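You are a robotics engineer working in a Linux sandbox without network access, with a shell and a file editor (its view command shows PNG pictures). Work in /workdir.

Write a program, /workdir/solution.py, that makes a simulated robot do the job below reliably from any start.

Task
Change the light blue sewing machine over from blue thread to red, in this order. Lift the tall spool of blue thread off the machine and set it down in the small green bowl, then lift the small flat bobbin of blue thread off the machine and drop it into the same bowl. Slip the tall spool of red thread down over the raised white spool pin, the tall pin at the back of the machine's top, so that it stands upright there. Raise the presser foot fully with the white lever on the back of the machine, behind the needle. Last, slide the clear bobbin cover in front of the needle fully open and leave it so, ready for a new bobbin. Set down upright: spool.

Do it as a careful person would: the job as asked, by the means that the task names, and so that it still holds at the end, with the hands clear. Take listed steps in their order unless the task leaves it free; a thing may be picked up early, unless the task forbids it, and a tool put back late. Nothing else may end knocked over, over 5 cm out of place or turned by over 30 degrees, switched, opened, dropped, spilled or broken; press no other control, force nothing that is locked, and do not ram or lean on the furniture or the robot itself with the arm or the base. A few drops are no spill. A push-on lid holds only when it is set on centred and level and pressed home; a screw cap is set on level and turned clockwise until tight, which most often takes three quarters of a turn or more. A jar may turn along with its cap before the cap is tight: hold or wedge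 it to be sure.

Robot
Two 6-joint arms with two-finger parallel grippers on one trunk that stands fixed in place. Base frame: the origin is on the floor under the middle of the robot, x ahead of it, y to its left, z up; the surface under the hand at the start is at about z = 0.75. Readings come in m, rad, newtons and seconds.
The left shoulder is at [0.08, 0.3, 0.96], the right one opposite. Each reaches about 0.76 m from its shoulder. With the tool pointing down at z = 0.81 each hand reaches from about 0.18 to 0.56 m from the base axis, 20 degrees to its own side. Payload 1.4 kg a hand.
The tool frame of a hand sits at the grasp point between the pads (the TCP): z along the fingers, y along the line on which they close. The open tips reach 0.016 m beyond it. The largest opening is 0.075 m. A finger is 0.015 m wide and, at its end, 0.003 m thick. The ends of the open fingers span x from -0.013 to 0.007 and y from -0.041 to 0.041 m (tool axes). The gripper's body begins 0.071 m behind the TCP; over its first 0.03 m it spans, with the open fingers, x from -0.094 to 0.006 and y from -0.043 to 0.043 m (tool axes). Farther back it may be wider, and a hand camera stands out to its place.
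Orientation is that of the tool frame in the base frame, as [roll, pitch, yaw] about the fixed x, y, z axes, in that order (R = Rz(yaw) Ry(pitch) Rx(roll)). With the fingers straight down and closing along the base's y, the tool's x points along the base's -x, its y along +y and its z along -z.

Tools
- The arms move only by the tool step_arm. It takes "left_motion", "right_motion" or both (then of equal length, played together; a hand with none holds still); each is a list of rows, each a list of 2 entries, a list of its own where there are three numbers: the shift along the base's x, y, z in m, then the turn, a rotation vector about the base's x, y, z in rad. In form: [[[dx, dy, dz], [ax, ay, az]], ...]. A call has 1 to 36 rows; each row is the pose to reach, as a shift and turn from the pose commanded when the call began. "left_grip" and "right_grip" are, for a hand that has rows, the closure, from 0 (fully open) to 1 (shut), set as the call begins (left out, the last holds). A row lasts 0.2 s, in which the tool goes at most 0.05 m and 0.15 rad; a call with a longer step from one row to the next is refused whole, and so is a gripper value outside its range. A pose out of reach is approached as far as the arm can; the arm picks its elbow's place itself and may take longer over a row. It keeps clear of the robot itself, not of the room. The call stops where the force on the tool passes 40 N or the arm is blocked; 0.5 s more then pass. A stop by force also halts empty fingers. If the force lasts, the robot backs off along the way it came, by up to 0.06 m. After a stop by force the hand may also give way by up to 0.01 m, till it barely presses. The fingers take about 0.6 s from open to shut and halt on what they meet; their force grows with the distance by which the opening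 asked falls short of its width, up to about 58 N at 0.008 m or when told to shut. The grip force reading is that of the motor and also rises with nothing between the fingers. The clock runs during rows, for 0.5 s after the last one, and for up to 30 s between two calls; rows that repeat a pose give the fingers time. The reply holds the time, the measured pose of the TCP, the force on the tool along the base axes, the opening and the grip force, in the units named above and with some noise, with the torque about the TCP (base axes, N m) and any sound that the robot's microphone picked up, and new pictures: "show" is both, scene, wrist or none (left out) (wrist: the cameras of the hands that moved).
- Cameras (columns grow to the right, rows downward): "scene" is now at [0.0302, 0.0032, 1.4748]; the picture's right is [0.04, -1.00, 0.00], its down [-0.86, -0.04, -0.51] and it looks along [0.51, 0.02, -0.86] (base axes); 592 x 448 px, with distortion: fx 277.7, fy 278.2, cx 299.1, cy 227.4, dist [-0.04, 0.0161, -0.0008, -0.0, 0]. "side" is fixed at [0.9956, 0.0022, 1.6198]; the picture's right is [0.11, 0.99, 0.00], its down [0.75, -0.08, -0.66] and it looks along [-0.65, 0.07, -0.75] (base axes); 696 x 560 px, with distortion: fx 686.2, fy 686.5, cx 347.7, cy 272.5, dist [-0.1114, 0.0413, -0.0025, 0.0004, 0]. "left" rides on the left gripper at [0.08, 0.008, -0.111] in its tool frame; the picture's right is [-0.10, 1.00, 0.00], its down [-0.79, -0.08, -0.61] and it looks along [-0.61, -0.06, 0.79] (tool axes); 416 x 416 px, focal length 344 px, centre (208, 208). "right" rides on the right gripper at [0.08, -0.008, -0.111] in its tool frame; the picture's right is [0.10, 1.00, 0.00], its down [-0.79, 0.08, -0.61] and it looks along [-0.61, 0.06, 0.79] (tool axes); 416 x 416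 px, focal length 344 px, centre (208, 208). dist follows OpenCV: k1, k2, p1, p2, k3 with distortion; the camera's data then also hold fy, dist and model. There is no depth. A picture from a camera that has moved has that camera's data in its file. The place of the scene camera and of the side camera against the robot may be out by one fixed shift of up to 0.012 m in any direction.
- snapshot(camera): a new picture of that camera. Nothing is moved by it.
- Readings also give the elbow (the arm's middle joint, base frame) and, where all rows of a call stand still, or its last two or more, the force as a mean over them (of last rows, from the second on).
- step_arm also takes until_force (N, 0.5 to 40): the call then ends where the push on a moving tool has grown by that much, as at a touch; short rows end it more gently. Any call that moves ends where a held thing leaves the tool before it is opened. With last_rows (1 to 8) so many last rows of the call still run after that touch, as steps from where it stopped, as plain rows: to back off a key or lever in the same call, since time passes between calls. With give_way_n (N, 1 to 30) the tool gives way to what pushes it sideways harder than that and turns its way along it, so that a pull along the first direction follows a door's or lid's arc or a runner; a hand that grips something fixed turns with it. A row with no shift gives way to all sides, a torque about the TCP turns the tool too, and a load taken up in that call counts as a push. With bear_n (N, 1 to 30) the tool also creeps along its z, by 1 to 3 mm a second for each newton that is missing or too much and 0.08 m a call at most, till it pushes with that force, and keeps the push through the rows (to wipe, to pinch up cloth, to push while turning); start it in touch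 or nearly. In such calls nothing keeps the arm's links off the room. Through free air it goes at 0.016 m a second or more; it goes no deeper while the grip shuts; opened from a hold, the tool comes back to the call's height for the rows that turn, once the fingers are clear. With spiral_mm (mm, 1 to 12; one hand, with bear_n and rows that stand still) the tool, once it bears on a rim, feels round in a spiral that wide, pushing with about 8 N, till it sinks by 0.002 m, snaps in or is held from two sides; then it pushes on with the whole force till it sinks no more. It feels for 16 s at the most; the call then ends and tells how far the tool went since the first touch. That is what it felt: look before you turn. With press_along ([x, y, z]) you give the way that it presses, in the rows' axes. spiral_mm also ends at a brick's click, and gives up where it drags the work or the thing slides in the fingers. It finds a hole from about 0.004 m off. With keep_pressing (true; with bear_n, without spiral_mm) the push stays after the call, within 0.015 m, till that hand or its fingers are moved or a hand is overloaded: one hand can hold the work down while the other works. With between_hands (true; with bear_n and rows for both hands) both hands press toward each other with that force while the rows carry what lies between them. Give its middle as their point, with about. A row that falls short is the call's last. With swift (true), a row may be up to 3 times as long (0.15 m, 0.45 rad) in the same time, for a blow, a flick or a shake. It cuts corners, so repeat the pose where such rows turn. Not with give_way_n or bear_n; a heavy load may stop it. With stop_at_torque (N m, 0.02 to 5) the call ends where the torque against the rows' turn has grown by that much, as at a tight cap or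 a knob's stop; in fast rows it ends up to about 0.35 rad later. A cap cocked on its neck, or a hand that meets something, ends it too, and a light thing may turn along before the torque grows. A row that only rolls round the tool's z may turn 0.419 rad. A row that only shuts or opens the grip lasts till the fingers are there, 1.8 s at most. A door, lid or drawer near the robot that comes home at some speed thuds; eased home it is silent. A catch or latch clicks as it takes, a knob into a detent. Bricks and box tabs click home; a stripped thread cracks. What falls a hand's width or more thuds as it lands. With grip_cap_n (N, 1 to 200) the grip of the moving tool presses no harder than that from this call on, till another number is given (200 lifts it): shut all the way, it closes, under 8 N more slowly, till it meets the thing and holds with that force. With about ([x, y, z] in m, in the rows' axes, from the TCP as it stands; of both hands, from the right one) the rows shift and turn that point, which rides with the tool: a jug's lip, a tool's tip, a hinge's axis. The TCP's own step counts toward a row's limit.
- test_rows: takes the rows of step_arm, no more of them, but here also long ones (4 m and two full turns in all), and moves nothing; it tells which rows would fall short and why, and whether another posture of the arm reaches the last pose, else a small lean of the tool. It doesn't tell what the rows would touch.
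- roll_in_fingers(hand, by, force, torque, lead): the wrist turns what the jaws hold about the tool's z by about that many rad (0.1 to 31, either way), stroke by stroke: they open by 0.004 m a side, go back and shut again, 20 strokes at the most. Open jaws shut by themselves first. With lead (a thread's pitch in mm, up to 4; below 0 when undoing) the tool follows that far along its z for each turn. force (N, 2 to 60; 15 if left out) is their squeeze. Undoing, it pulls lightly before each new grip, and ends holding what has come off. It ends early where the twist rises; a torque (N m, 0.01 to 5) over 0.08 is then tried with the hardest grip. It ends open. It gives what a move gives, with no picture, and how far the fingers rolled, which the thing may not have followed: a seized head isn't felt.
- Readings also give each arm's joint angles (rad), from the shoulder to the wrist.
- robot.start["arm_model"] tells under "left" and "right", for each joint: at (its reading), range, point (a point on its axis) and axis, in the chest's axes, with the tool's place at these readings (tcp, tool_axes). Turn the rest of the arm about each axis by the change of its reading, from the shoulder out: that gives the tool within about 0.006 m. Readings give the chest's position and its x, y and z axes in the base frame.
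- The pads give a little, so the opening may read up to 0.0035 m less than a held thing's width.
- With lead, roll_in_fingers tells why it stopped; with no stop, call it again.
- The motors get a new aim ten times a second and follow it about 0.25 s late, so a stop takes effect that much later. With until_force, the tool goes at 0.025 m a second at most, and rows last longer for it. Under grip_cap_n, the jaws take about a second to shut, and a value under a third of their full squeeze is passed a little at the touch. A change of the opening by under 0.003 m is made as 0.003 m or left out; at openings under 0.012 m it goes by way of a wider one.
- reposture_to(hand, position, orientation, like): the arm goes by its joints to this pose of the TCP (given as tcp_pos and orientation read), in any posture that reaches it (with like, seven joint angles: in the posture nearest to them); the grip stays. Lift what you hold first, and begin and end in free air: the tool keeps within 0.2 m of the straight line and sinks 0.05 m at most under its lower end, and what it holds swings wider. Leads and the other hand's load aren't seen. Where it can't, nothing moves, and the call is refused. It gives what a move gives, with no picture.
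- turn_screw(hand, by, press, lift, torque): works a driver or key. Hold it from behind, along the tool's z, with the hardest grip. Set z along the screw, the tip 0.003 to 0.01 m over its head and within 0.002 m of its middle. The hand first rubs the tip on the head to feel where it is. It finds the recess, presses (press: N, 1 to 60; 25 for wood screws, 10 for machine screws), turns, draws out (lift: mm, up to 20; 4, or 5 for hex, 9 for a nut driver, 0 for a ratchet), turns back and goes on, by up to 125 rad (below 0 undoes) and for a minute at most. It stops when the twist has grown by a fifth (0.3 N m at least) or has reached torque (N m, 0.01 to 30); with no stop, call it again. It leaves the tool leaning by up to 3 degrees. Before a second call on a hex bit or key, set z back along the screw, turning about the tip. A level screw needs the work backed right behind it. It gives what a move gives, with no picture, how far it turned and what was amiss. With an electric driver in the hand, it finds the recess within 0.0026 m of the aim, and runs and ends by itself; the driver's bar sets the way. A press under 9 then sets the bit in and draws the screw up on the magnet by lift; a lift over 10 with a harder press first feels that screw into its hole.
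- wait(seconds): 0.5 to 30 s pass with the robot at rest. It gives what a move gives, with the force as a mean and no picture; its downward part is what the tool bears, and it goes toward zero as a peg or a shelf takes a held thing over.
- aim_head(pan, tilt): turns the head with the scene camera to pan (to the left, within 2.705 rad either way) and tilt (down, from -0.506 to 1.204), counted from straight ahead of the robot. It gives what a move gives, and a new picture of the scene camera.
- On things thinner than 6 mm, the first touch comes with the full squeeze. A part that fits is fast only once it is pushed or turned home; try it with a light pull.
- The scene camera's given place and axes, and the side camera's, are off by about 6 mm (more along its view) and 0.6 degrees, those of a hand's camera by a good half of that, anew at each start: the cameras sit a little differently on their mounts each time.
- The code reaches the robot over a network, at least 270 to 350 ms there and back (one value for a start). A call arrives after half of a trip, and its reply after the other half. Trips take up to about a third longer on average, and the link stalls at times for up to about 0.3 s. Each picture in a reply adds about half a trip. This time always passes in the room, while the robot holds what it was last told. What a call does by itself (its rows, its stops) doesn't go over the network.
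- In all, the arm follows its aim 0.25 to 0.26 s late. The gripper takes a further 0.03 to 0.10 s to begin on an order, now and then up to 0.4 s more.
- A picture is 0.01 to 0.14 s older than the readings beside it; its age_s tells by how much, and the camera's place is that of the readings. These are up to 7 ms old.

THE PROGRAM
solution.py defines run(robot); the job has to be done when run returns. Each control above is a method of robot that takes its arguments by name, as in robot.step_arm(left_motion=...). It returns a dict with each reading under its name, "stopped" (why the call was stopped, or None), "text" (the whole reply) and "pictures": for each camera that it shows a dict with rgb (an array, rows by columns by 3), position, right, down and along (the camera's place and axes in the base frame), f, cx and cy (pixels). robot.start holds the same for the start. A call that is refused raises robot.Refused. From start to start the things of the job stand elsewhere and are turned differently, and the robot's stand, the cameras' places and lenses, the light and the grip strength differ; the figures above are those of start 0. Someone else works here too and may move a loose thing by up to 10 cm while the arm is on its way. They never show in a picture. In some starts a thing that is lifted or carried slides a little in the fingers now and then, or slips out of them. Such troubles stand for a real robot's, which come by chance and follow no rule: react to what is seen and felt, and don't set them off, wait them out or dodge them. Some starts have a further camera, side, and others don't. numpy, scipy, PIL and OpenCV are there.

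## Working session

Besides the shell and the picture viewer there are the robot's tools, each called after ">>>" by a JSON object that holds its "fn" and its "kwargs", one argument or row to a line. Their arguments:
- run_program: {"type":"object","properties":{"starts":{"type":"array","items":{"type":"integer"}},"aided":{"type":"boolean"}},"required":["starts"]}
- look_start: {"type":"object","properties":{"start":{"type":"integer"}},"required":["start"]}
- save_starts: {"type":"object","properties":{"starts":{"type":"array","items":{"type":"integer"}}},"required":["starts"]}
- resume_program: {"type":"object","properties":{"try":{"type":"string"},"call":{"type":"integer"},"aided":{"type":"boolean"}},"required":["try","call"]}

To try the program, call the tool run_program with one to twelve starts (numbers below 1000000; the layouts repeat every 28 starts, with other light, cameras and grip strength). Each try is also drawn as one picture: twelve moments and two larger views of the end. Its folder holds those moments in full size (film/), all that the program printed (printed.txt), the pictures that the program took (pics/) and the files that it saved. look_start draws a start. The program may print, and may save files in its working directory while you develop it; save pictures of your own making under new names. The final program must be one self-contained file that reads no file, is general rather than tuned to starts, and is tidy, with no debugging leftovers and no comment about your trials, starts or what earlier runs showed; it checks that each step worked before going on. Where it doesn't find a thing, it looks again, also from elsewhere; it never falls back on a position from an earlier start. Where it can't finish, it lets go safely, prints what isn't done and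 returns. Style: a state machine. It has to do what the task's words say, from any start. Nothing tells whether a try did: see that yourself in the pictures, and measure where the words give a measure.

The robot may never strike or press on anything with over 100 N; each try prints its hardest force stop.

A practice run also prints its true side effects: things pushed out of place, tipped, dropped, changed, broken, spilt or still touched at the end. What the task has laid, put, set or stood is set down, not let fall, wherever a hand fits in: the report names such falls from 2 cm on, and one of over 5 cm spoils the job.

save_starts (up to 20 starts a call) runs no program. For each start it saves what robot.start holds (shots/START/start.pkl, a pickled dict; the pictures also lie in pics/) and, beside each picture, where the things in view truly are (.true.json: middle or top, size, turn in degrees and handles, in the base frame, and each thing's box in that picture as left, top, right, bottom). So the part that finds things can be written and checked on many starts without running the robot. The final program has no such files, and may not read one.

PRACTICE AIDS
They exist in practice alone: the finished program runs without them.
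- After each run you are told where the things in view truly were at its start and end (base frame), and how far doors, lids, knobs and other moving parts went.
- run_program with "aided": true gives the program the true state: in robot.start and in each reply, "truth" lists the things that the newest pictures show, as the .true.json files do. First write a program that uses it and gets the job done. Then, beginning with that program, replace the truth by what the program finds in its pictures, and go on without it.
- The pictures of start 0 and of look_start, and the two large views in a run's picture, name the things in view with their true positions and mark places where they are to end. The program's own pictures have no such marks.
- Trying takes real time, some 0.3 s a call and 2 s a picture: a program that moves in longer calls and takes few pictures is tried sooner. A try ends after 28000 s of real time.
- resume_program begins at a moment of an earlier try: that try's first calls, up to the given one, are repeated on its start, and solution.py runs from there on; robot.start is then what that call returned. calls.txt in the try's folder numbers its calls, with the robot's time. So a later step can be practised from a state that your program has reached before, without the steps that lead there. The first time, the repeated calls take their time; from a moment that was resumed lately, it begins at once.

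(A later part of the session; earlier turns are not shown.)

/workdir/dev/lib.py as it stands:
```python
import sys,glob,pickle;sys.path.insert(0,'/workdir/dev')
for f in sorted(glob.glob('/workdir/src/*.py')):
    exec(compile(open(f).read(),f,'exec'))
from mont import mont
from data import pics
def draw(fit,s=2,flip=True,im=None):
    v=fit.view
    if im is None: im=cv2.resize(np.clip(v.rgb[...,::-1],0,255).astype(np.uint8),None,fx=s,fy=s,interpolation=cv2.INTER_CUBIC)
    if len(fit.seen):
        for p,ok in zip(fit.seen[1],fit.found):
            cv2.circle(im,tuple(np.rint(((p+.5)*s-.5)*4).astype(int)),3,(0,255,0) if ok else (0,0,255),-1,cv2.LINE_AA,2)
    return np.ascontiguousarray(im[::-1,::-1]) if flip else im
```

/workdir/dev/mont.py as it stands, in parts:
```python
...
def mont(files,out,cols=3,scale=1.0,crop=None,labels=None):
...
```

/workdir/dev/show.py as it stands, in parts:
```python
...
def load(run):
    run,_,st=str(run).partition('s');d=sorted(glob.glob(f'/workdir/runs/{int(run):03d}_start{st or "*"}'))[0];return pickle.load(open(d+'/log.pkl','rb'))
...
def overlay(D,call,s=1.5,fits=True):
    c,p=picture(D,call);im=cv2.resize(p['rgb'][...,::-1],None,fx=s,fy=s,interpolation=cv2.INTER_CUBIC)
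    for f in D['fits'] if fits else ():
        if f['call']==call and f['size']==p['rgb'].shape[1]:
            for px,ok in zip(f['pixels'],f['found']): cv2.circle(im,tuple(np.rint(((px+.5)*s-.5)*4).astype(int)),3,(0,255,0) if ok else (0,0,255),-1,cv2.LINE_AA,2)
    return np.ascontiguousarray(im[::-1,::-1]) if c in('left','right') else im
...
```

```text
truly, at the start (base frame, m): thread spool middle [0.7, 0.017, 1.008], turned 0.0 degrees; small bowl middle [0.358, -0.058, 0.773], turned -171.0 degrees; wound bobbin middle [0.72, -0.006, 0.996], turned 0.0 degrees; thread spool middle [0.762, 0.137, 0.772], turned 33.0 degrees; spool pin seat top [0.7, 0.017, 0.986], turned 0.0 degrees; presser foot lever middle [0.551, 0.059, 0.885], turned to -0.0 degrees (shut 0.0, open 55.0); bobbin cover middle [0.553, -0.041, 0.816], slid to 0.0 (shut 0.0, open 0.034); empty bobbin middle [0.595, -0.3, 0.756], turned 0.0 degrees; wound bobbin middle [0.585, -0.18, 0.756], turned 0.0 degrees; tension dial middle [0.567, -0.054, 0.954], turned to 80.0 degrees (shut 0.0, open 160.0); dotted cotton patch middle [0.652, -0.436, 0.751], its own corners [[0.589, -0.524, 0.751], [0.717, -0.518, 0.751], [0.712, -0.351, 0.751], [0.585, -0.358, 0.752]], 100% lying open; presser foot middle [0.55, 0.012, 0.843], slid to -0.0 (shut 0.0, open 0.008); stitch dial middle [0.624, -0.07, 0.947], turned to 40.0 degrees (shut 0.0, open 280.0); sewing machine middle [0.623, -0.013, 0.875], turned 0.0 degrees; reverse lever middle [0.705, -0.063, 0.851], slid to -0.0 (shut 0.0, open 0.012); accessory drawer middle [0.665, -0.035, 0.767], slid to 0.0 (shut 0.0, open 0.06)
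truly, at the end (base frame, m): thread spool middle [0.359, -0.055, 0.779], turned 68.0 degrees; small bowl middle [0.358, -0.058, 0.773], turned -171.0 degrees; wound bobbin middle [0.357, -0.078, 0.763], turned 39.0 degrees; thread spool middle [0.699, 0.018, 1.008], turned 35.0 degrees; spool pin seat top [0.7, 0.017, 0.986], turned 0.0 degrees; presser foot lever middle [0.551, 0.06, 0.913], turned to 54.9 degrees (shut 0.0, open 55.0); bobbin cover middle [0.553, -0.075, 0.816], slid to 0.034 (shut 0.0, open 0.034); tension dial middle [0.567, -0.055, 0.954], turned to 80.0 degrees (shut 0.0, open 160.0); stitch dial middle [0.624, -0.07, 0.947], turned to 40.0 degrees (shut 0.0, open 280.0); empty bobbin middle [0.595, -0.3, 0.756], turned 0.0 degrees; presser foot middle [0.55, 0.012, 0.851], slid to 0.0078 (shut 0.0, open 0.008); needle bar middle [0.552, -0.001, 0.873], slid to 0.0003 (shut 0.0, open 0.022); wound bobbin middle [0.585, -0.18, 0.756], turned 0.0 degrees
truly, parts that move: presser foot lever turns from 0 (shut) to 55 (open) degrees: -0 at the start, -0 to 55 on the way, 54.9 at the end; bobbin cover slides from 0 (shut) to 34 (open) mm: 0 at the start, 0 to 34 on the way, 34 at the end; tension dial turns from 0 (shut) to 160 (open) degrees: 80 at the start, 80 to 80 on the way, 80 at the end; presser foot slides from 0 (shut) to 8 (open) mm: -0 at the start, -0 to 7.8 on the way, 7.8 at the end; stitch dial turns from 0 (shut) to 280 (open) degrees: 40 at the start, 40 to 40 on the way, 40 at the end; reverse lever slides from 0 (shut) to 12 (open) mm: -0 at the start, -0 to -0 on the way, -0 at the end; accessory drawer slides from 0 (shut) to 60 (open) mm: 0 at the start, 0 to 0 on the way, 0 at the end; spool pin slides from 0 (shut) to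 32 (open) mm: 32 at the start, 31.9 to 32 on the way, 31.9 at the end
FIND: the blue bobbin is nowhere to be seen

start 79: the program ran to its end; ended at 684 s after 221 calls; force stops 0; side effects: none; picture: runs/028_start79/film.png
truly, at the start (base frame, m): thread spool middle [0.7, -0.033, 1.008], turned 0.0 degrees; small bowl middle [0.377, -0.071, 0.773], turned 99.0 degrees; wound bobbin middle [0.72, -0.056, 0.996], turned 0.0 degrees; thread spool middle [0.735, 0.084, 0.772], turned 97.0 degrees; spool pin seat top [0.7, -0.033, 0.986], turned 0.0 degrees; presser foot lever middle [0.551, 0.009, 0.885], turned to -0.0 degrees (shut 0.0, open 55.0); bobbin cover middle [0.553, -0.091, 0.816], slid to 0.0 (shut 0.0, open 0.034); wound bobbin middle [0.585, -0.23, 0.756], turned 0.0 degrees; empty bobbin middle [0.595, -0.35, 0.756], turned 0.0 degrees; stitch dial middle [0.624, -0.12, 0.947], turned to 40.0 degrees (shut 0.0, open 280.0); presser foot middle [0.55, -0.038, 0.843], slid to -0.0 (shut 0.0, open 0.008); sewing machine middle [0.623, -0.063, 0.875], turned 0.0 degrees; dotted cotton patch middle [0.652, -0.486, 0.751], its own corners [[0.589, -0.574, 0.751], [0.717, -0.568, 0.751], [0.712, -0.401, 0.751], [0.585, -0.408, 0.752]], 100% lying open; thread spool middle [0.775, -0.34, 0.772], turned 0.0 degrees; winder spindle middle [0.72, -0.056, 0.995], turned to -0.0 degrees (shut 0.0, open 360.0); power switch middle [0.763, -0.091, 0.853], slid to -0.0 (shut 0.0, open 0.01)
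truly, at the end (base frame, m): thread spool middle [0.379, -0.072, 0.779], turned -42.0 degrees; small bowl middle [0.377, -0.071, 0.773], turned 99.0 degrees; wound bobbin middle [0.375, -0.095, 0.766], turned 44.0 degrees; thread spool middle [0.699, -0.032, 1.008], turned 56.0 degrees; spool pin seat top [0.7, -0.033, 0.986], turned 0.0 degrees; presser foot lever middle [0.551, 0.01, 0.913], turned to 54.9 degrees (shut 0.0, open 55.0); bobbin cover middle [0.553, -0.125, 0.816], slid to 0.034 (shut 0.0, open 0.034); tension dial middle [0.567, -0.105, 0.954], turned to 80.0 degrees (shut 0.0, open 160.0); stitch dial middle [0.624, -0.12, 0.947], turned to 40.0 degrees (shut 0.0, open 280.0); needle bar middle [0.552, -0.051, 0.873], slid to 0.0003 (shut 0.0, open 0.022); presser foot middle [0.55, -0.038, 0.851], slid to 0.0078 (shut 0.0, open 0.008); wound bobbin middle [0.585, -0.23, 0.756], turned 0.0 degrees; empty bobbin middle [0.595, -0.35, 0.756], turned 0.0 degrees
truly, parts that move: presser foot lever turns from 0 (shut) to 55 (open) degrees: -0 at the start, -0 to 55 on the way, 54.9 at the end; bobbin cover slides from 0 (shut) to 34 (open) mm: 0 at the start, 0 to 34 on the way, 34 at the end; stitch dial turns from 0 (shut) to 280 (open) degrees: 40 at the start, 40 to 40 on the way, 40 at the end; presser foot slides from 0 (shut) to 8 (open) mm: -0 at the start, -0 to 7.8 on the way, 7.8 at the end; winder spindle turns from 0 (shut) to 360 (open) degrees: -0 at the start, -2.6 to -0 on the way, -2.6 at the end; power switch slides from 0 (shut) to 10 (open) mm: -0 at the start, -0 to -0 on the way, -0 at the end; handwheel turns from 0 (shut) to 360 (open) degrees: -0 at the start, -0 to -0 on the way, -0 at the end; tension dial turns from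 0 (shut) to 160 (open) degrees: 80 at the start, 80 to 80 on the way, 80 at the end

start 60: the program ran to its end; ended at 33 s after 10 calls; force stops 0; side effects: none; picture: runs/028_start60/film.png
truly, at the start (base frame, m): thread spool middle [0.554, 0.436, 1.008], turned 45.0 degrees; small bowl middle [0.439, 0.103, 0.773], turned -45.0 degrees; wound bobbin middle [0.584, 0.434, 0.996], turned 45.0 degrees; thread spool middle [0.494, 0.574, 0.772], turned 68.0 degrees; spool pin seat top [0.554, 0.436, 0.986], turned 45.0 degrees; presser foot lever middle [0.419, 0.361, 0.885], turned to -0.0 degrees (shut 0.0, open 55.0); bobbin cover middle [0.491, 0.291, 0.816], slid to 0.0 (shut 0.0, open 0.034); presser foot middle [0.451, 0.327, 0.843], slid to -0.0 (shut 0.0, open 0.008); tension dial middle [0.51, 0.292, 0.954], turned to 80.0 degrees (shut 0.0, open 160.0); sewing machine middle [0.521, 0.36, 0.875], turned 45.0 degrees; stitch dial middle [0.561, 0.321, 0.947], turned to 40.0 degrees (shut 0.0, open 280.0); accessory drawer middle [0.566, 0.375, 0.767], slid to 0.0 (shut 0.0, open 0.06); wound bobbin middle [0.612, 0.216, 0.756], turned 45.0 degrees; reverse lever middle [0.614, 0.384, 0.851], slid to -0.0 (shut 0.0, open 0.012); winder spindle middle [0.584, 0.434, 0.995], turned to -0.0 degrees (shut 0.0, open 360.0); power switch middle [0.639, 0.44, 0.853], slid to -0.0 (shut 0.0, open 0.01)
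truly, at the end (base frame, m): thread spool middle [0.554, 0.436, 1.008], turned 45.0 degrees; small bowl middle [0.439, 0.103, 0.773], turned -45.0 degrees; wound bobbin middle [0.584, 0.434, 0.996], turned 45.0 degrees; thread spool middle [0.494, 0.574, 0.772], turned 68.0 degrees; spool pin seat top [0.554, 0.436, 0.986], turned 45.0 degrees; presser foot lever middle [0.419, 0.361, 0.885], turned to -0.0 degrees (shut 0.0, open 55.0); bobbin cover middle [0.491, 0.291, 0.816], slid to 0.0 (shut 0.0, open 0.034); tension dial middle [0.51, 0.292, 0.954], turned to 80.0 degrees (shut 0.0, open 160.0); presser foot middle [0.451, 0.327, 0.843], slid to -0.0 (shut 0.0, open 0.008); stitch dial middle [0.561, 0.321, 0.947], turned to 40.0 degrees (shut 0.0, open 280.0); sewing machine middle [0.521, 0.36, 0.875], turned 45.0 degrees; winder spindle middle [0.584, 0.434, 0.995], turned to -0.0 degrees (shut 0.0, open 360.0); handwheel middle [0.624, 0.464, 0.94], turned to -0.0 degrees (shut 0.0, open 360.0); reverse lever middle [0.614, 0.384, 0.851], slid to -0.0 (shut 0.0, open 0.012); accessory drawer middle [0.566, 0.375, 0.767], slid to 0.0 (shut 0.0, open 0.06); power switch middle [0.639, 0.44, 0.853], slid to -0.0 (shut 0.0, open 0.01)
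truly, parts that move: presser foot lever turns from 0 (shut) to 55 (open) degrees: -0 at the start, -0 to -0 on the way, -0 at the end; bobbin cover slides from 0 (shut) to 34 (open) mm: 0 at the start, 0 to 0 on the way, 0 at the end; presser foot slides from 0 (shut) to 8 (open) mm: -0 at the start, -0 to -0 on the way, -0 at the end; tension dial turns from 0 (shut) to 160 (open) degrees: 80 at the start, 80 to 80 on the way, 80 at the end; stitch dial turns from 0 (shut) to 280 (open) degrees: 40 at the start, 40 to 40 on the way, 40 at the end; accessory drawer slides from 0 (shut) to 60 (open) mm: 0 at the start, 0 to 0 on the way, 0 at the end; reverse lever slides from 0 (shut) to 12 (open) mm: -0 at the start, -0 to -0 on the way, -0 at the end; winder spindle turns from 0 (shut) to 360 (open) degrees: -0 at the start, -0 to -0 on the way, -0 at the end
SURVEY: the machine is not in the picture
SURVEY: the machine is not in the picture
SURVEY: the machine is not in the picture
SURVEY: the machine is not in the picture
SURVEY: the machine is not in the picture
SURVEY: the machine is not in the picture
SURVEY: the machine is not in the picture
SURVEY: the machine is not in the picture
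DEV STOP

start 62: the program ran to its end; ended at 761 s after 278 calls; force stops 0; side effects: none; picture: runs/028_start62/film.png
truly, at the start (base frame, m): thread spool middle [0.65, -0.083, 1.008], turned 0.0 degrees; small bowl middle [0.406, -0.252, 0.773], turned -3.0 degrees; wound bobbin middle [0.67, -0.106, 0.996], turned 0.0 degrees; thread spool middle [0.669, -0.001, 0.772], turned 4.0 degrees; spool pin seat top [0.65, -0.083, 0.986], turned 0.0 degrees; presser foot lever middle [0.501, -0.041, 0.885], turned to -0.0 degrees (shut 0.0, open 55.0); bobbin cover middle [0.503, -0.141, 0.816], slid to 0.0 (shut 0.0, open 0.034); wound bobbin middle [0.535, -0.28, 0.756], turned 0.0 degrees; empty bobbin middle [0.545, -0.4, 0.756], turned 0.0 degrees; stitch dial middle [0.574, -0.17, 0.947], turned to 40.0 degrees (shut 0.0, open 280.0); presser foot middle [0.5, -0.088, 0.843], slid to -0.0 (shut 0.0, open 0.008); sewing machine middle [0.573, -0.113, 0.875], turned 0.0 degrees; dotted cotton patch middle [0.602, -0.536, 0.751], its own corners [[0.539, -0.624, 0.751], [0.667, -0.618, 0.751], [0.662, -0.451, 0.751], [0.535, -0.458, 0.752]], 100% lying open; winder spindle middle [0.67, -0.106, 0.995], turned to -0.0 degrees (shut 0.0, open 360.0); thread spool middle [0.725, -0.39, 0.772], turned 0.0 degrees; pedal plug middle [0.718, -0.135, 0.809], turned 90.0 degrees
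truly, at the end (base frame, m): thread spool middle [0.407, -0.255, 0.779], turned -62.0 degrees; small bowl middle [0.406, -0.252, 0.773], turned -3.0 degrees; wound bobbin middle [0.392, -0.272, 0.766], turned 11.0 degrees; thread spool middle [0.649, -0.084, 1.008], turned -125.0 degrees; spool pin seat top [0.65, -0.083, 0.986], turned 0.0 degrees; presser foot lever middle [0.501, -0.04, 0.913], turned to 54.9 degrees (shut 0.0, open 55.0); bobbin cover middle [0.503, -0.175, 0.816], slid to 0.034 (shut 0.0, open 0.034); tension dial middle [0.517, -0.155, 0.954], turned to 80.0 degrees (shut 0.0, open 160.0); stitch dial middle [0.574, -0.17, 0.947], turned to 40.0 degrees (shut 0.0, open 280.0); needle bar middle [0.502, -0.101, 0.873], slid to 0.0003 (shut 0.0, open 0.022); presser foot middle [0.5, -0.088, 0.851], slid to 0.0078 (shut 0.0, open 0.008); wound bobbin middle [0.535, -0.28, 0.756], turned 0.0 degrees; sewing machine middle [0.573, -0.114, 0.875], turned 0.0 degrees; empty bobbin middle [0.545, -0.4, 0.756], turned 0.0 degrees; spool pin middle [0.65, -0.083, 1.01], slid to 0.032 (shut 0.0, open 0.032); winder spindle middle [0.67, -0.106, 0.995], turned to 1.4 degrees (shut 0.0, open 360.0)
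truly, parts that move: presser foot lever turns from 0 (shut) to 55 (open) degrees: -0 at the start, -0 to 55 on the way, 54.9 at the end; bobbin cover slides from 0 (shut) to 34 (open) mm: 0 at the start, 0 to 34 on the way, 34 at the end; stitch dial turns from 0 (shut) to 280 (open) degrees: 40 at the start, 40 to 40 on the way, 40 at the end; presser foot slides from 0 (shut) to 8 (open) mm: -0 at the start, -0 to 7.8 on the way, 7.8 at the end; winder spindle turns from 0 (shut) to 360 (open) degrees: -0 at the start, -0 to 1.4 on the way, 1.4 at the end; handwheel turns from 0 (shut) to 360 (open) degrees: -0 at the start, -0 to -0 on the way, 0 at the end; tension dial turns from 0 (shut) to 160 (open) degrees: 80 at the start, 80 to 80 on the way, 80 at the end; reverse lever slides from 0 (shut) to 12 (open) mm: -0 at the start, -0 to -0 on the way, -0 at the end
FIND: the blue bobbin is nowhere to be seen
FIND: the blue bobbin is nowhere to be seen

start 69: the program ran to its end; ended at 833 s after 358 calls; force stops 0; side effects: none; picture: runs/028_start69/film.png
truly, at the start (base frame, m): thread spool middle [0.65, 0.017, 1.008], turned 0.0 degrees; small bowl middle [0.388, -0.155, 0.773], turned 13.0 degrees; wound bobbin middle [0.67, -0.006, 0.996], turned 0.0 degrees; thread spool middle [0.67, 0.152, 0.772], turned -98.0 degrees; spool pin seat top [0.65, 0.017, 0.986], turned 0.0 degrees; presser foot lever middle [0.501, 0.059, 0.885], turned to -0.0 degrees (shut 0.0, open 55.0); empty bobbin middle [0.545, -0.3, 0.756], turned 0.0 degrees; wound bobbin middle [0.535, -0.18, 0.756], turned 0.0 degrees; dotted cotton patch middle [0.602, -0.436, 0.751], its own corners [[0.539, -0.524, 0.751], [0.667, -0.518, 0.751],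 [0.662, -0.351, 0.751], [0.535, -0.358, 0.752]], 100% lying open; stitch dial middle [0.574, -0.07, 0.947], turned to 40.0 degrees (shut 0.0, open 280.0); presser foot middle [0.5, 0.012, 0.843], slid to -0.0 (shut 0.0, open 0.008); thread spool middle [0.725, -0.29, 0.772], turned 0.0 degrees; sewing machine middle [0.573, -0.013, 0.875], turned 0.0 degrees; reverse lever middle [0.655, -0.063, 0.851], slid to -0.0 (shut 0.0, open 0.012); accessory drawer middle [0.615, -0.035, 0.767], slid to 0.0 (shut 0.0, open 0.06); button middle [0.6, -0.61, 0.752], turned 160.0 degrees
truly, at the end (base frame, m): thread spool middle [0.38, -0.148, 0.779], turned -6.0 degrees; small bowl middle [0.388, -0.155, 0.773], turned 14.0 degrees; wound bobbin middle [0.38, -0.172, 0.763], turned 21.0 degrees; thread spool middle [0.67, 0.152, 0.772], turned -98.0 degrees; spool pin seat top [0.65, 0.017, 0.986], turned 0.0 degrees; presser foot lever middle [0.501, 0.059, 0.885], turned to -0.0 degrees (shut 0.0, open 55.0); wound bobbin middle [0.535, -0.18, 0.756], turned 0.0 degrees; stitch dial middle [0.574, -0.07, 0.947], turned to 40.0 degrees (shut 0.0, open 280.0); reverse lever middle [0.655, -0.063, 0.851], slid to -0.0 (shut 0.0, open 0.012); sewing machine middle [0.573, -0.013, 0.875], turned 0.0 degrees; presser foot middle [0.5, 0.012, 0.843], slid to -0.0 (shut 0.0, open 0.008); accessory drawer middle [0.615, -0.035, 0.767], slid to 0.0 (shut 0.0, open 0.06); thread spool middle [0.725, -0.29, 0.772], turned 0.0 degrees; winder spindle middle [0.67, -0.006, 0.995], turned to -0.8 degrees (shut 0.0, open 360.0); pedal plug middle [0.718, -0.035, 0.809], turned 90.0 degrees; dotted cotton patch middle [0.602, -0.436, 0.751], its own corners [[0.539, -0.524, 0.751],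 [0.667, -0.518, 0.751], [0.662, -0.351, 0.751], [0.535, -0.358, 0.752]], 100% lying open
truly, parts that move: presser foot lever turns from 0 (shut) to 55 (open) degrees: -0 at the start, -0 to -0 on the way, -0 at the end; stitch dial turns from 0 (shut) to 280 (open) degrees: 40 at the start, 40 to 40 on the way, 40 at the end; presser foot slides from 0 (shut) to 8 (open) mm: -0 at the start, -0 to -0 on the way, -0 at the end; reverse lever slides from 0 (shut) to 12 (open) mm: -0 at the start, -0 to -0 on the way, -0 at the end; accessory drawer slides from 0 (shut) to 60 (open) mm: 0 at the start, 0 to 0 on the way, 0 at the end; winder spindle turns from 0 (shut) to 360 (open) degrees: -0 at the start, -0.8 to -0 on the way, -0.8 at the end; handwheel turns from 0 (shut) to 360 (open) degrees: -0 at the start, -0 to -0 on the way, 0 at the end; bobbin cover slides from 0 (shut) to 34 (open) mm: 0 at the start, 0 to 0 on the way, 0 at the end
FIND: the blue bobbin is nowhere to be seen
FIND: the blue bobbin is nowhere to be seen
FIND: the blue bobbin is nowhere to be seen
FIND: the blue bobbin is nowhere to be seen
FIND: the blue bobbin is nowhere to be seen
FIND: the blue bobbin is nowhere to be seen
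FIND: the blue bobbin is nowhere to be seen
FIND: the blue bobbin is nowhere to be seen
DEV STOP

start 70: the program ran to its end; ended at 977 s after 380 calls; force stops 0; side effects: none; picture: runs/028_start70/film.png
truly, at the start (base frame, m): thread spool middle [0.7, 0.017, 1.008], turned 0.0 degrees; small bowl middle [0.383, -0.085, 0.773], turned 98.0 degrees; wound bobbin middle [0.72, -0.006, 0.996], turned 0.0 degrees; thread spool middle [0.739, 0.143, 0.772], turned 23.0 degrees; spool pin seat top [0.7, 0.017, 0.986], turned 0.0 degrees; presser foot lever middle [0.551, 0.059, 0.885], turned to -0.0 degrees (shut 0.0, open 55.0); empty bobbin middle [0.595, -0.3, 0.756], turned 0.0 degrees; wound bobbin middle [0.585, -0.18, 0.756], turned 0.0 degrees; dotted cotton patch middle [0.652, -0.436, 0.751], its own corners [[0.589, -0.524, 0.751], [0.717, -0.518, 0.751], [0.712, -0.351, 0.751], [0.585, -0.358, 0.752]], 100% lying open; stitch dial middle [0.624, -0.07, 0.947], turned to 40.0 degrees (shut 0.0, open 280.0); presser foot middle [0.55, 0.012, 0.843], slid to -0.0 (shut 0.0, open 0.008); sewing machine middle [0.623, -0.013, 0.875], turned 0.0 degrees; thread spool middle [0.775, -0.29, 0.772], turned 0.0 degrees; button middle [0.65, -0.61, 0.752], turned 160.0 degrees; winder spindle middle [0.72, -0.006, 0.995], turned to -0.0 degrees (shut 0.0, open 360.0)
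truly, at the end (base frame, m): thread spool middle [0.384, -0.082, 0.779], turned -8.0 degrees; small bowl middle [0.383, -0.085, 0.773], turned 98.0 degrees; wound bobbin middle [0.383, -0.106, 0.764], turned 40.0 degrees; thread spool middle [0.739, 0.143, 0.772], turned 23.0 degrees; spool pin seat top [0.7, 0.017, 0.986], turned 0.0 degrees; presser foot lever middle [0.551, 0.059, 0.885], turned to -0.0 degrees (shut 0.0, open 55.0); stitch dial middle [0.624, -0.07, 0.947], turned to 40.0 degrees (shut 0.0, open 280.0); wound bobbin middle [0.585, -0.18, 0.756], turned 0.0 degrees; empty bobbin middle [0.595, -0.3, 0.756], turned 0.0 degrees; reverse lever middle [0.705, -0.063, 0.851], slid to -0.0 (shut 0.0, open 0.012); sewing machine middle [0.623, -0.013, 0.875], turned 0.0 degrees; presser foot middle [0.55, 0.012, 0.843], slid to -0.0 (shut 0.0, open 0.008); accessory drawer middle [0.665, -0.035, 0.767], slid to 0.0 (shut 0.0, open 0.06); thread spool middle [0.775, -0.29, 0.772], turned 0.0 degrees; winder spindle middle [0.72, -0.006, 0.995], turned to 0.7 degrees (shut 0.0, open 360.0); handwheel middle [0.77, -0.013, 0.94], turned to 0.0 degrees (shut 0.0, open 360.0)
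truly, parts that move: presser foot lever turns from 0 (shut) to 55 (open) degrees: -0 at the start, -0 to -0 on the way, -0 at the end; stitch dial turns from 0 (shut) to 280 (open) degrees: 40 at the start, 40 to 40 on the way, 40 at the end; presser foot slides from 0 (shut) to 8 (open) mm: -0 at the start, -0 to -0 on the way, -0 at the end; winder spindle turns from 0 (shut) to 360 (open) degrees: -0 at the start, -0 to 0.7 on the way, 0.7 at the end; bobbin cover slides from 0 (shut) to 34 (open) mm: 0 at the start, 0 to 0 on the way, 0 at the end; handwheel turns from 0 (shut) to 360 (open) degrees: -0 at the start, -0 to -0 on the way, 0 at the end; tension dial turns from 0 (shut) to 160 (open) degrees: 80 at the start, 80 to 80 on the way, 80 at the end; reverse lever slides from 0 (shut) to 12 (open) mm: -0 at the start, -0 to -0 on the way, -0 at the end
FIND: the blue bobbin is nowhere to be seen
FIND: the blue bobbin is nowhere to be seen
FIND: the blue bobbin is nowhere to be seen
FIND: the blue bobbin is nowhere to be seen
FIND: the blue bobbin is nowhere to be seen
FIND: the blue bobbin is nowhere to be seen
FIND: the blue bobbin is nowhere to be seen
FIND: the blue bobbin is nowhere to be seen
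DEV STOP

start 73: the program ran to its end; ended at 606 s after 215 calls; force stops 0; side effects: none; picture: runs/028_start73/film.png
truly, at the start (base frame, m): thread spool middle [0.65, 0.017, 1.008], turned 0.0 degrees; small bowl middle [0.337, 0.009, 0.773], turned -10.0 degrees; wound bobbin middle [0.67, -0.006, 0.996], turned 0.0 degrees; thread spool middle [0.693, 0.082, 0.772], turned 153.0 degrees; spool pin seat top [0.65, 0.017, 0.986], turned 0.0 degrees; presser foot lever middle [0.501, 0.059, 0.885], turned to -0.0 degrees (shut 0.0, open 55.0); bobbin cover middle [0.503, -0.041, 0.816], slid to 0.0 (shut 0.0, open 0.034); empty bobbin middle [0.545, -0.3, 0.756], turned 0.0 degrees; wound bobbin middle [0.535, -0.18, 0.756], turned 0.0 degrees; dotted cotton patch middle [0.602, -0.436, 0.751], its own corners [[0.539, -0.524, 0.751], [0.667, -0.518, 0.751], [0.662, -0.351, 0.751], [0.535, -0.358, 0.752]], 100% lying open; stitch dial middle [0.574, -0.07, 0.947], turned to 40.0 degrees (shut 0.0, open 280.0); presser foot middle [0.5, 0.012, 0.843], slid to -0.0 (shut 0.0, open 0.008); thread spool middle [0.725, -0.29, 0.772], turned 0.0 degrees; sewing machine middle [0.573, -0.013, 0.875], turned 0.0 degrees; accessory drawer middle [0.615, -0.035, 0.767], slid to 0.0 (shut 0.0, open 0.06); button middle [0.6, -0.61, 0.752], turned 160.0 degrees
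truly, at the end (base frame, m): thread spool middle [0.339, 0.006, 0.779], turned -68.0 degrees; small bowl middle [0.337, 0.009, 0.773], turned -9.0 degrees; wound bobbin middle [0.337, -0.017, 0.766], turned 38.0 degrees; thread spool middle [0.649, 0.017, 1.008], turned 176.0 degrees; spool pin seat top [0.65, 0.017, 0.986], turned 0.0 degrees; presser foot lever middle [0.501, 0.06, 0.913], turned to 54.9 degrees (shut 0.0, open 55.0); bobbin cover middle [0.503, -0.075, 0.816], slid to 0.034 (shut 0.0, open 0.034); tension dial middle [0.517, -0.055, 0.954], turned to 80.0 degrees (shut 0.0, open 160.0); stitch dial middle [0.574, -0.07, 0.947], turned to 40.0 degrees (shut 0.0, open 280.0); empty bobbin middle [0.545, -0.3, 0.756], turned 0.0 degrees; wound bobbin middle [0.535, -0.18, 0.756], turned 0.0 degrees; needle bar middle [0.502, -0.001, 0.873], slid to 0.0002 (shut 0.0, open 0.022); presser foot middle [0.5, 0.012, 0.851], slid to 0.0078 (shut 0.0, open 0.008)
truly, parts that move: presser foot lever turns from 0 (shut) to 55 (open) degrees: -0 at the start, -0 to 55 on the way, 54.9 at the end; bobbin cover slides from 0 (shut) to 34 (open) mm: 0 at the start, 0 to 34 on the way, 34 at the end; stitch dial turns from 0 (shut) to 280 (open) degrees: 40 at the start, 40 to 40 on the way, 40 at the end; presser foot slides from 0 (shut) to 8 (open) mm: -0 at the start, -0 to 7.8 on the way, 7.8 at the end; accessory drawer slides from 0 (shut) to 60 (open) mm: 0 at the start, 0 to 0 on the way, 0 at the end; handwheel turns from 0 (shut) to 360 (open) degrees: -0 at the start, -0 to -0 on the way, 0 at the end; power switch slides from 0 (shut) to 10 (open) mm: -0 at the start, -0 to -0 on the way, -0 at the end; tension dial turns from 0 (shut) to 160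 (open) degrees: 80 at the start, 80 to 80 on the way, 80 at the end

start 58: the program ran to its end; ended at 597 s after 204 calls; force stops 0; side effects: none; picture: runs/028_start58/film.png
truly, at the start (base frame, m): thread spool middle [0.65, -0.033, 1.008], turned 0.0 degrees; small bowl middle [0.287, -0.056, 0.773], turned 80.0 degrees; wound bobbin middle [0.67, -0.056, 0.996], turned 0.0 degrees; thread spool middle [0.713, 0.112, 0.772], turned 7.0 degrees; spool pin seat top [0.65, -0.033, 0.986], turned 0.0 degrees; presser foot lever middle [0.501, 0.009, 0.885], turned to -0.0 degrees (shut 0.0, open 55.0); bobbin cover middle [0.503, -0.091, 0.816], slid to 0.0 (shut 0.0, open 0.034); empty bobbin middle [0.545, -0.35, 0.756], turned 0.0 degrees; wound bobbin middle [0.535, -0.23, 0.756], turned 0.0 degrees; stitch dial middle [0.574, -0.12, 0.947], turned to 40.0 degrees (shut 0.0, open 280.0); presser foot middle [0.5, -0.038, 0.843], slid to -0.0 (shut 0.0, open 0.008); dotted cotton patch middle [0.602, -0.486, 0.751], its own corners [[0.539, -0.574, 0.751], [0.667, -0.568, 0.751], [0.662, -0.401, 0.751], [0.535, -0.408, 0.752]], 100% lying open; sewing machine middle [0.573, -0.063, 0.875], turned 0.0 degrees; thread spool middle [0.725, -0.34, 0.772], turned 0.0 degrees; power switch middle [0.713, -0.091, 0.853], slid to -0.0 (shut 0.0, open 0.01); pedal plug middle [0.718, -0.085, 0.809], turned 90.0 degrees
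truly, at the end (base frame, m): thread spool middle [0.287, -0.056, 0.779], turned 60.0 degrees; small bowl middle [0.287, -0.056, 0.773], turned 80.0 degrees; wound bobbin middle [0.283, -0.074, 0.767], turned -7.0 degrees; thread spool middle [0.649, -0.034, 1.008], turned -25.0 degrees; spool pin seat top [0.65, -0.033, 0.986], turned 0.0 degrees; presser foot lever middle [0.501, 0.01, 0.913], turned to 54.9 degrees (shut 0.0, open 55.0); bobbin cover middle [0.503, -0.125, 0.816], slid to 0.034 (shut 0.0, open 0.034); tension dial middle [0.517, -0.105, 0.954], turned to 80.0 degrees (shut 0.0, open 160.0); stitch dial middle [0.574, -0.12, 0.947], turned to 40.0 degrees (shut 0.0, open 280.0); needle bar middle [0.502, -0.051, 0.873], slid to 0.0002 (shut 0.0, open 0.022); wound bobbin middle [0.535, -0.23, 0.756], turned 0.0 degrees; presser foot middle [0.5, -0.038, 0.851], slid to 0.0078 (shut 0.0, open 0.008); empty bobbin middle [0.545, -0.35, 0.756], turned 0.0 degrees; sewing machine middle [0.573, -0.064, 0.875], turned 0.0 degrees
truly, parts that move: presser foot lever turns from 0 (shut) to 55 (open) degrees: -0 at the start, -0 to 55 on the way, 54.9 at the end; bobbin cover slides from 0 (shut) to 34 (open) mm: 0 at the start, 0 to 34 on the way, 34 at the end; stitch dial turns from 0 (shut) to 280 (open) degrees: 40 at the start, 40 to 40 on the way, 40 at the end; presser foot slides from 0 (shut) to 8 (open) mm: -0 at the start, -0 to 7.8 on the way, 7.8 at the end; power switch slides from 0 (shut) to 10 (open) mm: -0 at the start, -0 to -0 on the way, -0 at the end; handwheel turns from 0 (shut) to 360 (open) degrees: -0 at the start, -0 to -0 on the way, -0 at the end; tension dial turns from 0 (shut) to 160 (open) degrees: 80 at the start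, 80 to 80 on the way, 80 at the end; reverse lever slides from 0 (shut) to 12 (open) mm: -0 at the start, -0 to -0 on the way, -0 at the end

start 67: the program ran to its end; ended at 571 s after 204 calls; force stops 0; side effects: none; picture: runs/028_start67/film.png
truly, at the start (base frame, m): thread spool middle [0.65, -0.083, 1.008], turned 0.0 degrees; small bowl middle [0.288, -0.209, 0.773], turned -92.0 degrees; wound bobbin middle [0.67, -0.106, 0.996], turned 0.0 degrees; thread spool middle [0.717, 0.064, 0.772], turned -46.0 degrees; spool pin seat top [0.65, -0.083, 0.986], turned 0.0 degrees; presser foot lever middle [0.501, -0.041, 0.885], turned to -0.0 degrees (shut 0.0, open 55.0); bobbin cover middle [0.503, -0.141, 0.816], slid to 0.0 (shut 0.0, open 0.034); wound bobbin middle [0.535, -0.28, 0.756], turned 0.0 degrees; empty bobbin middle [0.545, -0.4, 0.756], turned 0.0 degrees; stitch dial middle [0.574, -0.17, 0.947], turned to 40.0 degrees (shut 0.0, open 280.0); presser foot middle [0.5, -0.088, 0.843], slid to -0.0 (shut 0.0, open 0.008); sewing machine middle [0.573, -0.113, 0.875], turned 0.0 degrees; reverse lever middle [0.655, -0.163, 0.851], slid to -0.0 (shut 0.0, open 0.012); accessory drawer middle [0.615, -0.135, 0.767], slid to 0.0 (shut 0.0, open 0.06); dotted cotton patch middle [0.602, -0.536, 0.751], its own corners [[0.539, -0.624, 0.751], [0.667, -0.618, 0.751], [0.662, -0.451, 0.751], [0.535, -0.458, 0.752]], 100% lying open; power switch middle [0.713, -0.141, 0.853], slid to -0.0 (shut 0.0, open 0.01)
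truly, at the end (base frame, m): thread spool middle [0.289, -0.206, 0.779], turned 47.0 degrees; small bowl middle [0.288, -0.209, 0.773], turned -92.0 degrees; wound bobbin middle [0.282, -0.227, 0.767], turned -15.0 degrees; thread spool middle [0.649, -0.083, 1.008], turned -65.0 degrees; spool pin seat top [0.65, -0.083, 0.986], turned 0.0 degrees; presser foot lever middle [0.501, -0.04, 0.913], turned to 54.9 degrees (shut 0.0, open 55.0); bobbin cover middle [0.503, -0.175, 0.816], slid to 0.034 (shut 0.0, open 0.034); tension dial middle [0.517, -0.155, 0.954], turned to 80.0 degrees (shut 0.0, open 160.0); stitch dial middle [0.574, -0.17, 0.947], turned to 40.0 degrees (shut 0.0, open 280.0); needle bar middle [0.502, -0.101, 0.873], slid to 0.0002 (shut 0.0, open 0.022); presser foot middle [0.5, -0.088, 0.851], slid to 0.0078 (shut 0.0, open 0.008); wound bobbin middle [0.535, -0.28, 0.756], turned 0.0 degrees; sewing machine middle [0.573, -0.114, 0.875], turned 0.0 degrees; empty bobbin middle [0.545, -0.4, 0.756], turned 0.0 degrees; winder spindle middle [0.67, -0.106, 0.995], turned to -0.6 degrees (shut 0.0, open 360.0)
truly, parts that move: presser foot lever turns from 0 (shut) to 55 (open) degrees: -0 at the start, -0 to 55 on the way, 54.9 at the end; bobbin cover slides from 0 (shut) to 34 (open) mm: 0 at the start, 0 to 34 on the way, 34 at the end; stitch dial turns from 0 (shut) to 280 (open) degrees: 40 at the start, 40 to 40 on the way, 40 at the end; presser foot slides from 0 (shut) to 8 (open) mm: -0 at the start, -0 to 7.8 on the way, 7.8 at the end; reverse lever slides from 0 (shut) to 12 (open) mm: -0 at the start, -0 to -0 on the way, -0 at the end; accessory drawer slides from 0 (shut) to 60 (open) mm: 0 at the start, 0 to 0 on the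 way, 0 at the end; power switch slides from 0 (shut) to 10 (open) mm: -0 at the start, -0 to -0 on the way, -0 at the end; handwheel turns from 0 (shut) to 360 (open) degrees: -0 at the start, -0 to -0 on the way, 0 at the end
```

```bash
cd /workdir/runs; for s in 55 69 70 62; do echo "--- $s"; grep -n "==\|nowhere" 028_start$s/out.txt | awk '{print $2,$3}' | tr '\n' ' ' | cut -c1-420; echo; grep -B22 -m1 "nowhere" 028_start$s/out.txt | grep -v "glide\|gap" | cut -c1-150 | tail -14; done
```

```text
--- 55
SURVEY #0 FIND #28 GRASP #36 CARRY #48 STAND_ON_TOP #49 FIND #56 GRASP #60 CARRY #71 STAND_IN_BOWL #72 FIND #79 FIND #83 GRASP #86 CARRY #96 DROP_IN_BOWL #97 CHECK_BOWL #103 FIND #116 the blue RECOVER #152 FIND #152 the blue RECOVER #185 FIND #185 the blue RECOVER #221 FIND #221 the blue RECOVER #254 FIND #254 the blue RECOVER #290 FIND #290 the blue RECOVER #323 FIND #323 the blue RECOVER #356 FIND #356 the blue 

  #128 r look 131 0.75 ok moved [ 1.7 -1.8 -2.3 -0.1 -0.1  0. ] at [-260.9   23.1  129.4] h-2 p54
    recognise blue bobbin 4 0.57 None guess [-51.6  22.5  10. ] lying
  #131 r look 127 0.77 ok moved [-1.4  0.1 -0.  -0.4  0.1  0.2] at [-256.7   95.1  142.9] h-0 p52
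  #134 r look 153 0.89 ok moved [ 0.2  0.9  0.6 -0.1 -0.1  0.1] at [-327.7   11.5  205.7] h29 p73
  #137 r look 151 0.92 ok moved [-0.  -0.3  0.1 -0.  -0.  -0. ] at [-259.8 -124.   346.6] h24 p52
  #140 r look 72 0.90 ok moved [-0.1 -0.   0.2 -0.  -0.   0. ] at [-430.6 -142.8  176.4] h39 p73
  #143 r look 37 0.82 BAD moved [0. 0. 0. 0. 0. 0.] at [-373.4  -84.6  113.8] h38 p75
    recognise blue bobbin 11 0.38 None guess [-318.4  -30.9    0. ] 
  #146 r look 149 0.91 ok moved [ 0.  -0.9  0.4 -0.   0.  -0.1] at [-328.4  -59.   139.6] h24 p68
    recognise blue bobbin 2 0.09 None guess [-221.5    0.2   10. ] lying
    recognise blue bobbin 6 0.18 None guess [-336.4  -43.8   10. ] lying
  #149 r look 110 0.97 ok moved [-0.3  1.2  0.2  0.2  0.   0.2] at [-296.3 -228.4  175.1] h11 p73
  #152 r look 47 1.00 ok moved [-0.2  0.6  0.3  0.1  0.   0.1] at [-118.5 -231.8  155.8] h7 p66
FIND: the blue bobbin is nowhere to be seen
--- 69
SURVEY #0 FIND #28 GRASP #36 CARRY #49 STAND_IN_BOWL #50 FIND #57 FIND #61 GRASP #64 CARRY #74 DROP_IN_BOWL #75 CHECK_BOWL #81 FIND #94 the blue RECOVER #127 FIND #127 the blue RECOVER #160 FIND #160 the blue RECOVER #193 FIND #193 the blue RECOVER #226 FIND #226 the blue RECOVER #259 FIND #259 the blue RECOVER #292 FIND #292 the blue RECOVER #325 FIND #325 the blue 

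    recognise blue bobbin 6 0.22 None guess [-263.5 -170.9    0.2] 
  #103 r look 72 0.95 ok moved [-0. -0.  0.  0. -0.  0.] at [-364.6 -228.5  101.9] h20 p68
    recognise blue bobbin 5 0.18 None guess [-284.3 -189.     0. ] 
  #106 r look 157 0.69 ok moved [ 0.5 -1.3  0.6 -0.1  0.  -0. ] at [-275.3   26.   208.9] h12 p59
  #109 r look 154 0.81 ok moved [ 0.7  0.1 -0.1 -0.1 -0.1 -0. ] at [-321.7    3.4  203.8] h32 p73
  #112 r look 160 0.93 ok moved [-0.4 -1.   0.4  0.  -0.1 -0.1] at [-247.4 -124.   370.4] h25 p59
  #115 r look 64 0.94 ok moved [ 0.5 -0.5  0.  -0.1 -0.1 -0.1] at [-420.8 -152.   174. ] h43 p73
  #118 r look 95 0.90 ok moved [-0.1 -0.  -0.1 -0.   0.   0. ] at [-336.1 -197.6  100.7] h20 p68
    recognise blue bobbin 8 0.31 None guess [-255.8 -161.     0. ] 
  #121 r look 113 0.97 ok moved [ 0.5  0.1 -0.   0.   0.  -0. ] at [-293.4 -233.   174.6] h12 p73
  #124 r look 102 0.92 ok moved [-0.   0.  -0.1  0.  -0.   0. ] at [-341.5 -201.1  101.6] h23 p68
    recognise blue bobbin 9 0.31 None guess [-262.  -158.5   -0. ] 
  #127 r look 42 1.00 ok moved [ 0.  -0.1 -0.1 -0.   0.  -0. ] at [-118.3 -230.2  151.3] h7 p66
FIND: the blue bobbin is nowhere to be seen
--- 70
SURVEY #0 FIND #28 GRASP #36 CARRY #48 STAND_ON_TOP #49 FIND #56 GRASP #60 CARRY #69 STAND_IN_BOWL #70 FIND #77 FIND #81 GRASP #84 CARRY #96 DROP_IN_BOWL #97 CHECK_BOWL #103 FIND #116 the blue RECOVER #149 FIND #149 the blue RECOVER #182 FIND #182 the blue RECOVER #215 FIND #215 the blue RECOVER #248 FIND #248 the blue RECOVER #281 FIND #281 the blue RECOVER #314 FIND #314 the blue RECOVER #347 FIND #347 the blue 

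    recognise blue bobbin 10 0.37 None guess [-317.  -103.6    1.1] 
  #125 r look 91 0.80 ok moved [-0.1 -0.  -0.   0.  -0.   0. ] at [-392.5 -160.   104.9] h32 p68
    recognise blue bobbin 8 0.32 None guess [-325.3 -114.4   10. ] lying
  #128 r look 129 0.78 ok moved [-0.1 -1.6 -1.4 -0.4  0.   0.1] at [-247.9   92.1  141.7] h-0 p52
  #131 r look 114 0.78 ok moved [ 0.2  0.4  0.3 -0.  -0.1  0.1] at [-324.2   14.6  202.3] h29 p72
  #134 r look 131 0.80 ok moved [-0.  -0.4  0.2 -0.  -0.  -0. ] at [-252.9 -123.3  345.4] h24 p52
  #137 r look 72 0.90 ok moved [ 0.4 -0.5  0.3 -0.  -0.1 -0.1] at [-424.8 -139.2  172.7] h38 p73
  #140 r look 106 0.80 ok moved [-0.1 -0.2 -0.3  0.   0.  -0. ] at [-362.6 -132.4  108.1] h30 p75
    recognise blue bobbin 9 0.32 None guess [-304.4  -90.4    0. ] 
  #143 r look 115 0.90 ok moved [0.2 0.7 0.1 0.1 0.1 0.1] at [-288.3 -227.7  172.4] h11 p73
  #146 r look 93 0.74 ok moved [-0.1  0.1 -0.   0.   0.   0. ] at [-361.5 -131.9  107.6] h32 p75
    recognise blue bobbin 8 0.32 None guess [-306.9  -87.9    0. ] 
  #149 r look 60 0.98 ok moved [-0.2  0.1 -0.2 -0.   0.1  0. ] at [-112.6 -229.7  154.9] h6 p66
FIND: the blue bobbin is nowhere to be seen
--- 62
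SURVEY #0 FIND #28 GRASP #36 CARRY #46 STAND_IN_BOWL #47 FIND #54 FIND #58 GRASP #61 CARRY #71 DROP_IN_BOWL #72 CHECK_BOWL #78 FIND #91 the blue RECOVER #131 FIND #131 the blue RECOVER #171 FIND #171 FIND #174 GRASP #179 CARRY #192 STAND_ON_TOP #193 FIND #200 GRASP #204 CARRY #213 AIM_AT_PIN #214 SLIP_ON_PIN #231 FIND #240 RAISE_FOOT #245 OPEN_COVER #260 CLEAR_HANDS #277 

    recognise blue bobbin 0 0.00 None guess [-187.6   20.9   10. ] lying
  #110 r look 172 0.81 ok moved [ 0.2 -1.2 -1.7 -0.3 -0.  -0. ] at [-205.6  115.8  208.3] h-6 p65
  #113 r look 152 0.82 ok moved [ 0.3 -1.3  0.4 -0.1 -0.1 -0.1] at [-331.3   22.6  202.6] h25 p72
  #116 r look 129 0.74 ok moved [ 0.  -0.5 -0.1 -0.   0.  -0.1] at [-251.4  -93.2  368.9] h17 p58
  #119 r look 97 0.96 ok moved [-0.1  0.6  0.6  0.1 -0.1  0.1] at [-434.4 -124.1  177.8] h30 p72
  #122 r look 74 0.95 ok moved [ 0.1 -0.3 -0.   0.  -0.  -0. ] at [-288.2 -180.8  113. ] h3 p74
    recognise blue bobbin 5 0.20 None guess [-218.3 -170.9   -0. ] 
    recognise blue bobbin 7 0.22 None guess [-240.1 -173.5   17. ] lying
  #125 r look 98 0.92 ok moved [ 0.2 -0.1 -0.1 -0.  -0.  -0. ] at [-293.  -202.   173.9] h0 p72
  #128 r look 76 1.00 ok moved [0.1 0.  0.  0.  0.  0. ] at [-304.8 -182.5  110.9] h4 p75
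    recognise blue bobbin 8 0.32 None guess [-233.1 -169.1    0. ] 
    recognise blue bobbin 6 0.22 None guess [-249.3 -172.2   17. ] lying
  #131 r look 61 1.00 ok moved [ 0.2 -0.4 -0.2 -0.1 -0.  -0. ] at [ -92.1 -233.8  173. ] h7 p72
FIND: the blue bobbin is nowhere to be seen
```

```bash
cd /workdir/runs; for s in 55 69 70 62 48 75; do echo "--- $s"; grep -A14 -m1 "== CHECK_BOWL" 028_start$s/out.txt | grep "recog\|blue in" | cut -c1-150 ; done; cd ../dev; cat > /tmp/t.py <<'E'
from show import *
ims=[];lab=[]
for run,lo in [('28s55',103),('28s69',81),('28s70',103),('28s62',78)]:
    D=load(run)
    for v in [v for v in D['views'] if v['call']>lo][:4]:
        ims.append(overlay(D,v['call'],.9,False));lab.append(run+' %d'%v['call'])
mont(ims,'/tmp/m.png',4,1,labels=lab)
E
python < /tmp/t.py
```

```text
--- 55
    recognise blue spool 37 0.84 [-333.8  -43.2    6.7] guess [-334.2  -43.1    6.6] 
    blue in bowl 0
    recognise blue spool 50 0.96 [-335.4  -43.5    6.8] guess [-334.2  -43.1    6.6] 
    blue in bowl 5
    recognise blue spool 37 0.74 [-331.7  -43.8    7.1] guess [-334.2  -43.1    6.6] 
    blue in bowl 0
    recognise blue spool 45 0.80 [-334.5  -42.6    6.7] guess [-334.2  -43.1    6.6] 
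    blue in bowl 0
--- 69
    recognise blue spool 38 0.93 [-271.9 -164.5    8.1] guess [-272.9 -165.2    8. ] 
    blue in bowl 0
    recognise blue spool 39 0.80 [-271.  -165.     8.1] guess [-272.9 -165.2    8. ] 
    blue in bowl 0
    recognise blue spool 46 0.88 [-272.9 -163.8    8. ] guess [-272.9 -165.2    8. ] 
    blue in bowl 0
    recognise blue spool 42 0.78 [-269.7 -163.5    8.8] guess [-272.9 -165.2    8. ] 
    blue in bowl 0
--- 70
    recognise blue spool 34 0.79 [-316.7  -98.2    7.2] guess [-317.6  -98.2    7.1] 
    blue in bowl 0
    recognise blue spool 44 0.83 [-316.   -99.2    7. ] guess [-317.6  -98.2    7.1] 
    blue in bowl 2
    recognise blue spool 44 0.88 [-317.2  -99.2    7.2] guess [-317.6  -98.2    7.1] 
    blue in bowl 0
    recognise blue spool 46 0.87 [-318.   -98.5    7.1] guess [-317.6  -98.2    7.1] 
    blue in bowl 0
--- 62
    recognise blue spool 32 0.68 [-241.8 -170.5    6.9] guess [-244.7 -170.9    6.7] 
    blue in bowl 11
    recognise blue spool 36 0.75 [-243.2 -170.6    6.7] guess [-244.7 -170.9    6.7] 
    blue in bowl 0
    recognise blue spool 39 0.70 [-243.6 -171.5    6.8] guess [-244.7 -170.9    6.7] 
    blue in bowl 8
    recognise blue spool 36 0.67 [-245.1 -170.8    6.7] guess [-244.7 -170.9    6.7] 
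    blue in bowl 0
--- 48
    recognise blue spool 37 0.82 [-362.3 -195.     7.1] guess [-361.7 -194.8    7. ] 
    blue in bowl 4
    recognise blue spool 41 0.79 [-362.1 -195.4    7. ] guess [-361.7 -194.8    7. ] 
    blue in bowl 3
    recognise blue spool 40 0.73 [-362.7 -195.2    7. ] guess [-361.7 -194.8    7. ] 
    blue in bowl 13
    recognise blue spool 31 0.60 [-361.9 -196.     7. ] guess [-361.7 -194.8    7. ] 
    blue in bowl 13
--- 75
    recognise blue spool 40 0.87 [-342.5  -72.1    7.5] guess [-342.9  -71.1    7.5] 
    blue in bowl 0
    recognise blue spool 46 0.82 [-342.1  -72.     7.5] guess [-342.9  -71.1    7.5] 
    blue in bowl 0
    recognise blue spool 43 0.88 [-343.   -71.     7.7] guess [-342.9  -71.1    7.5] 
    blue in bowl 10
    recognise blue spool 44 0.83 [-343.4  -72.4    7.6] guess [-342.9  -71.1    7.5] 
    blue in bowl 0
```

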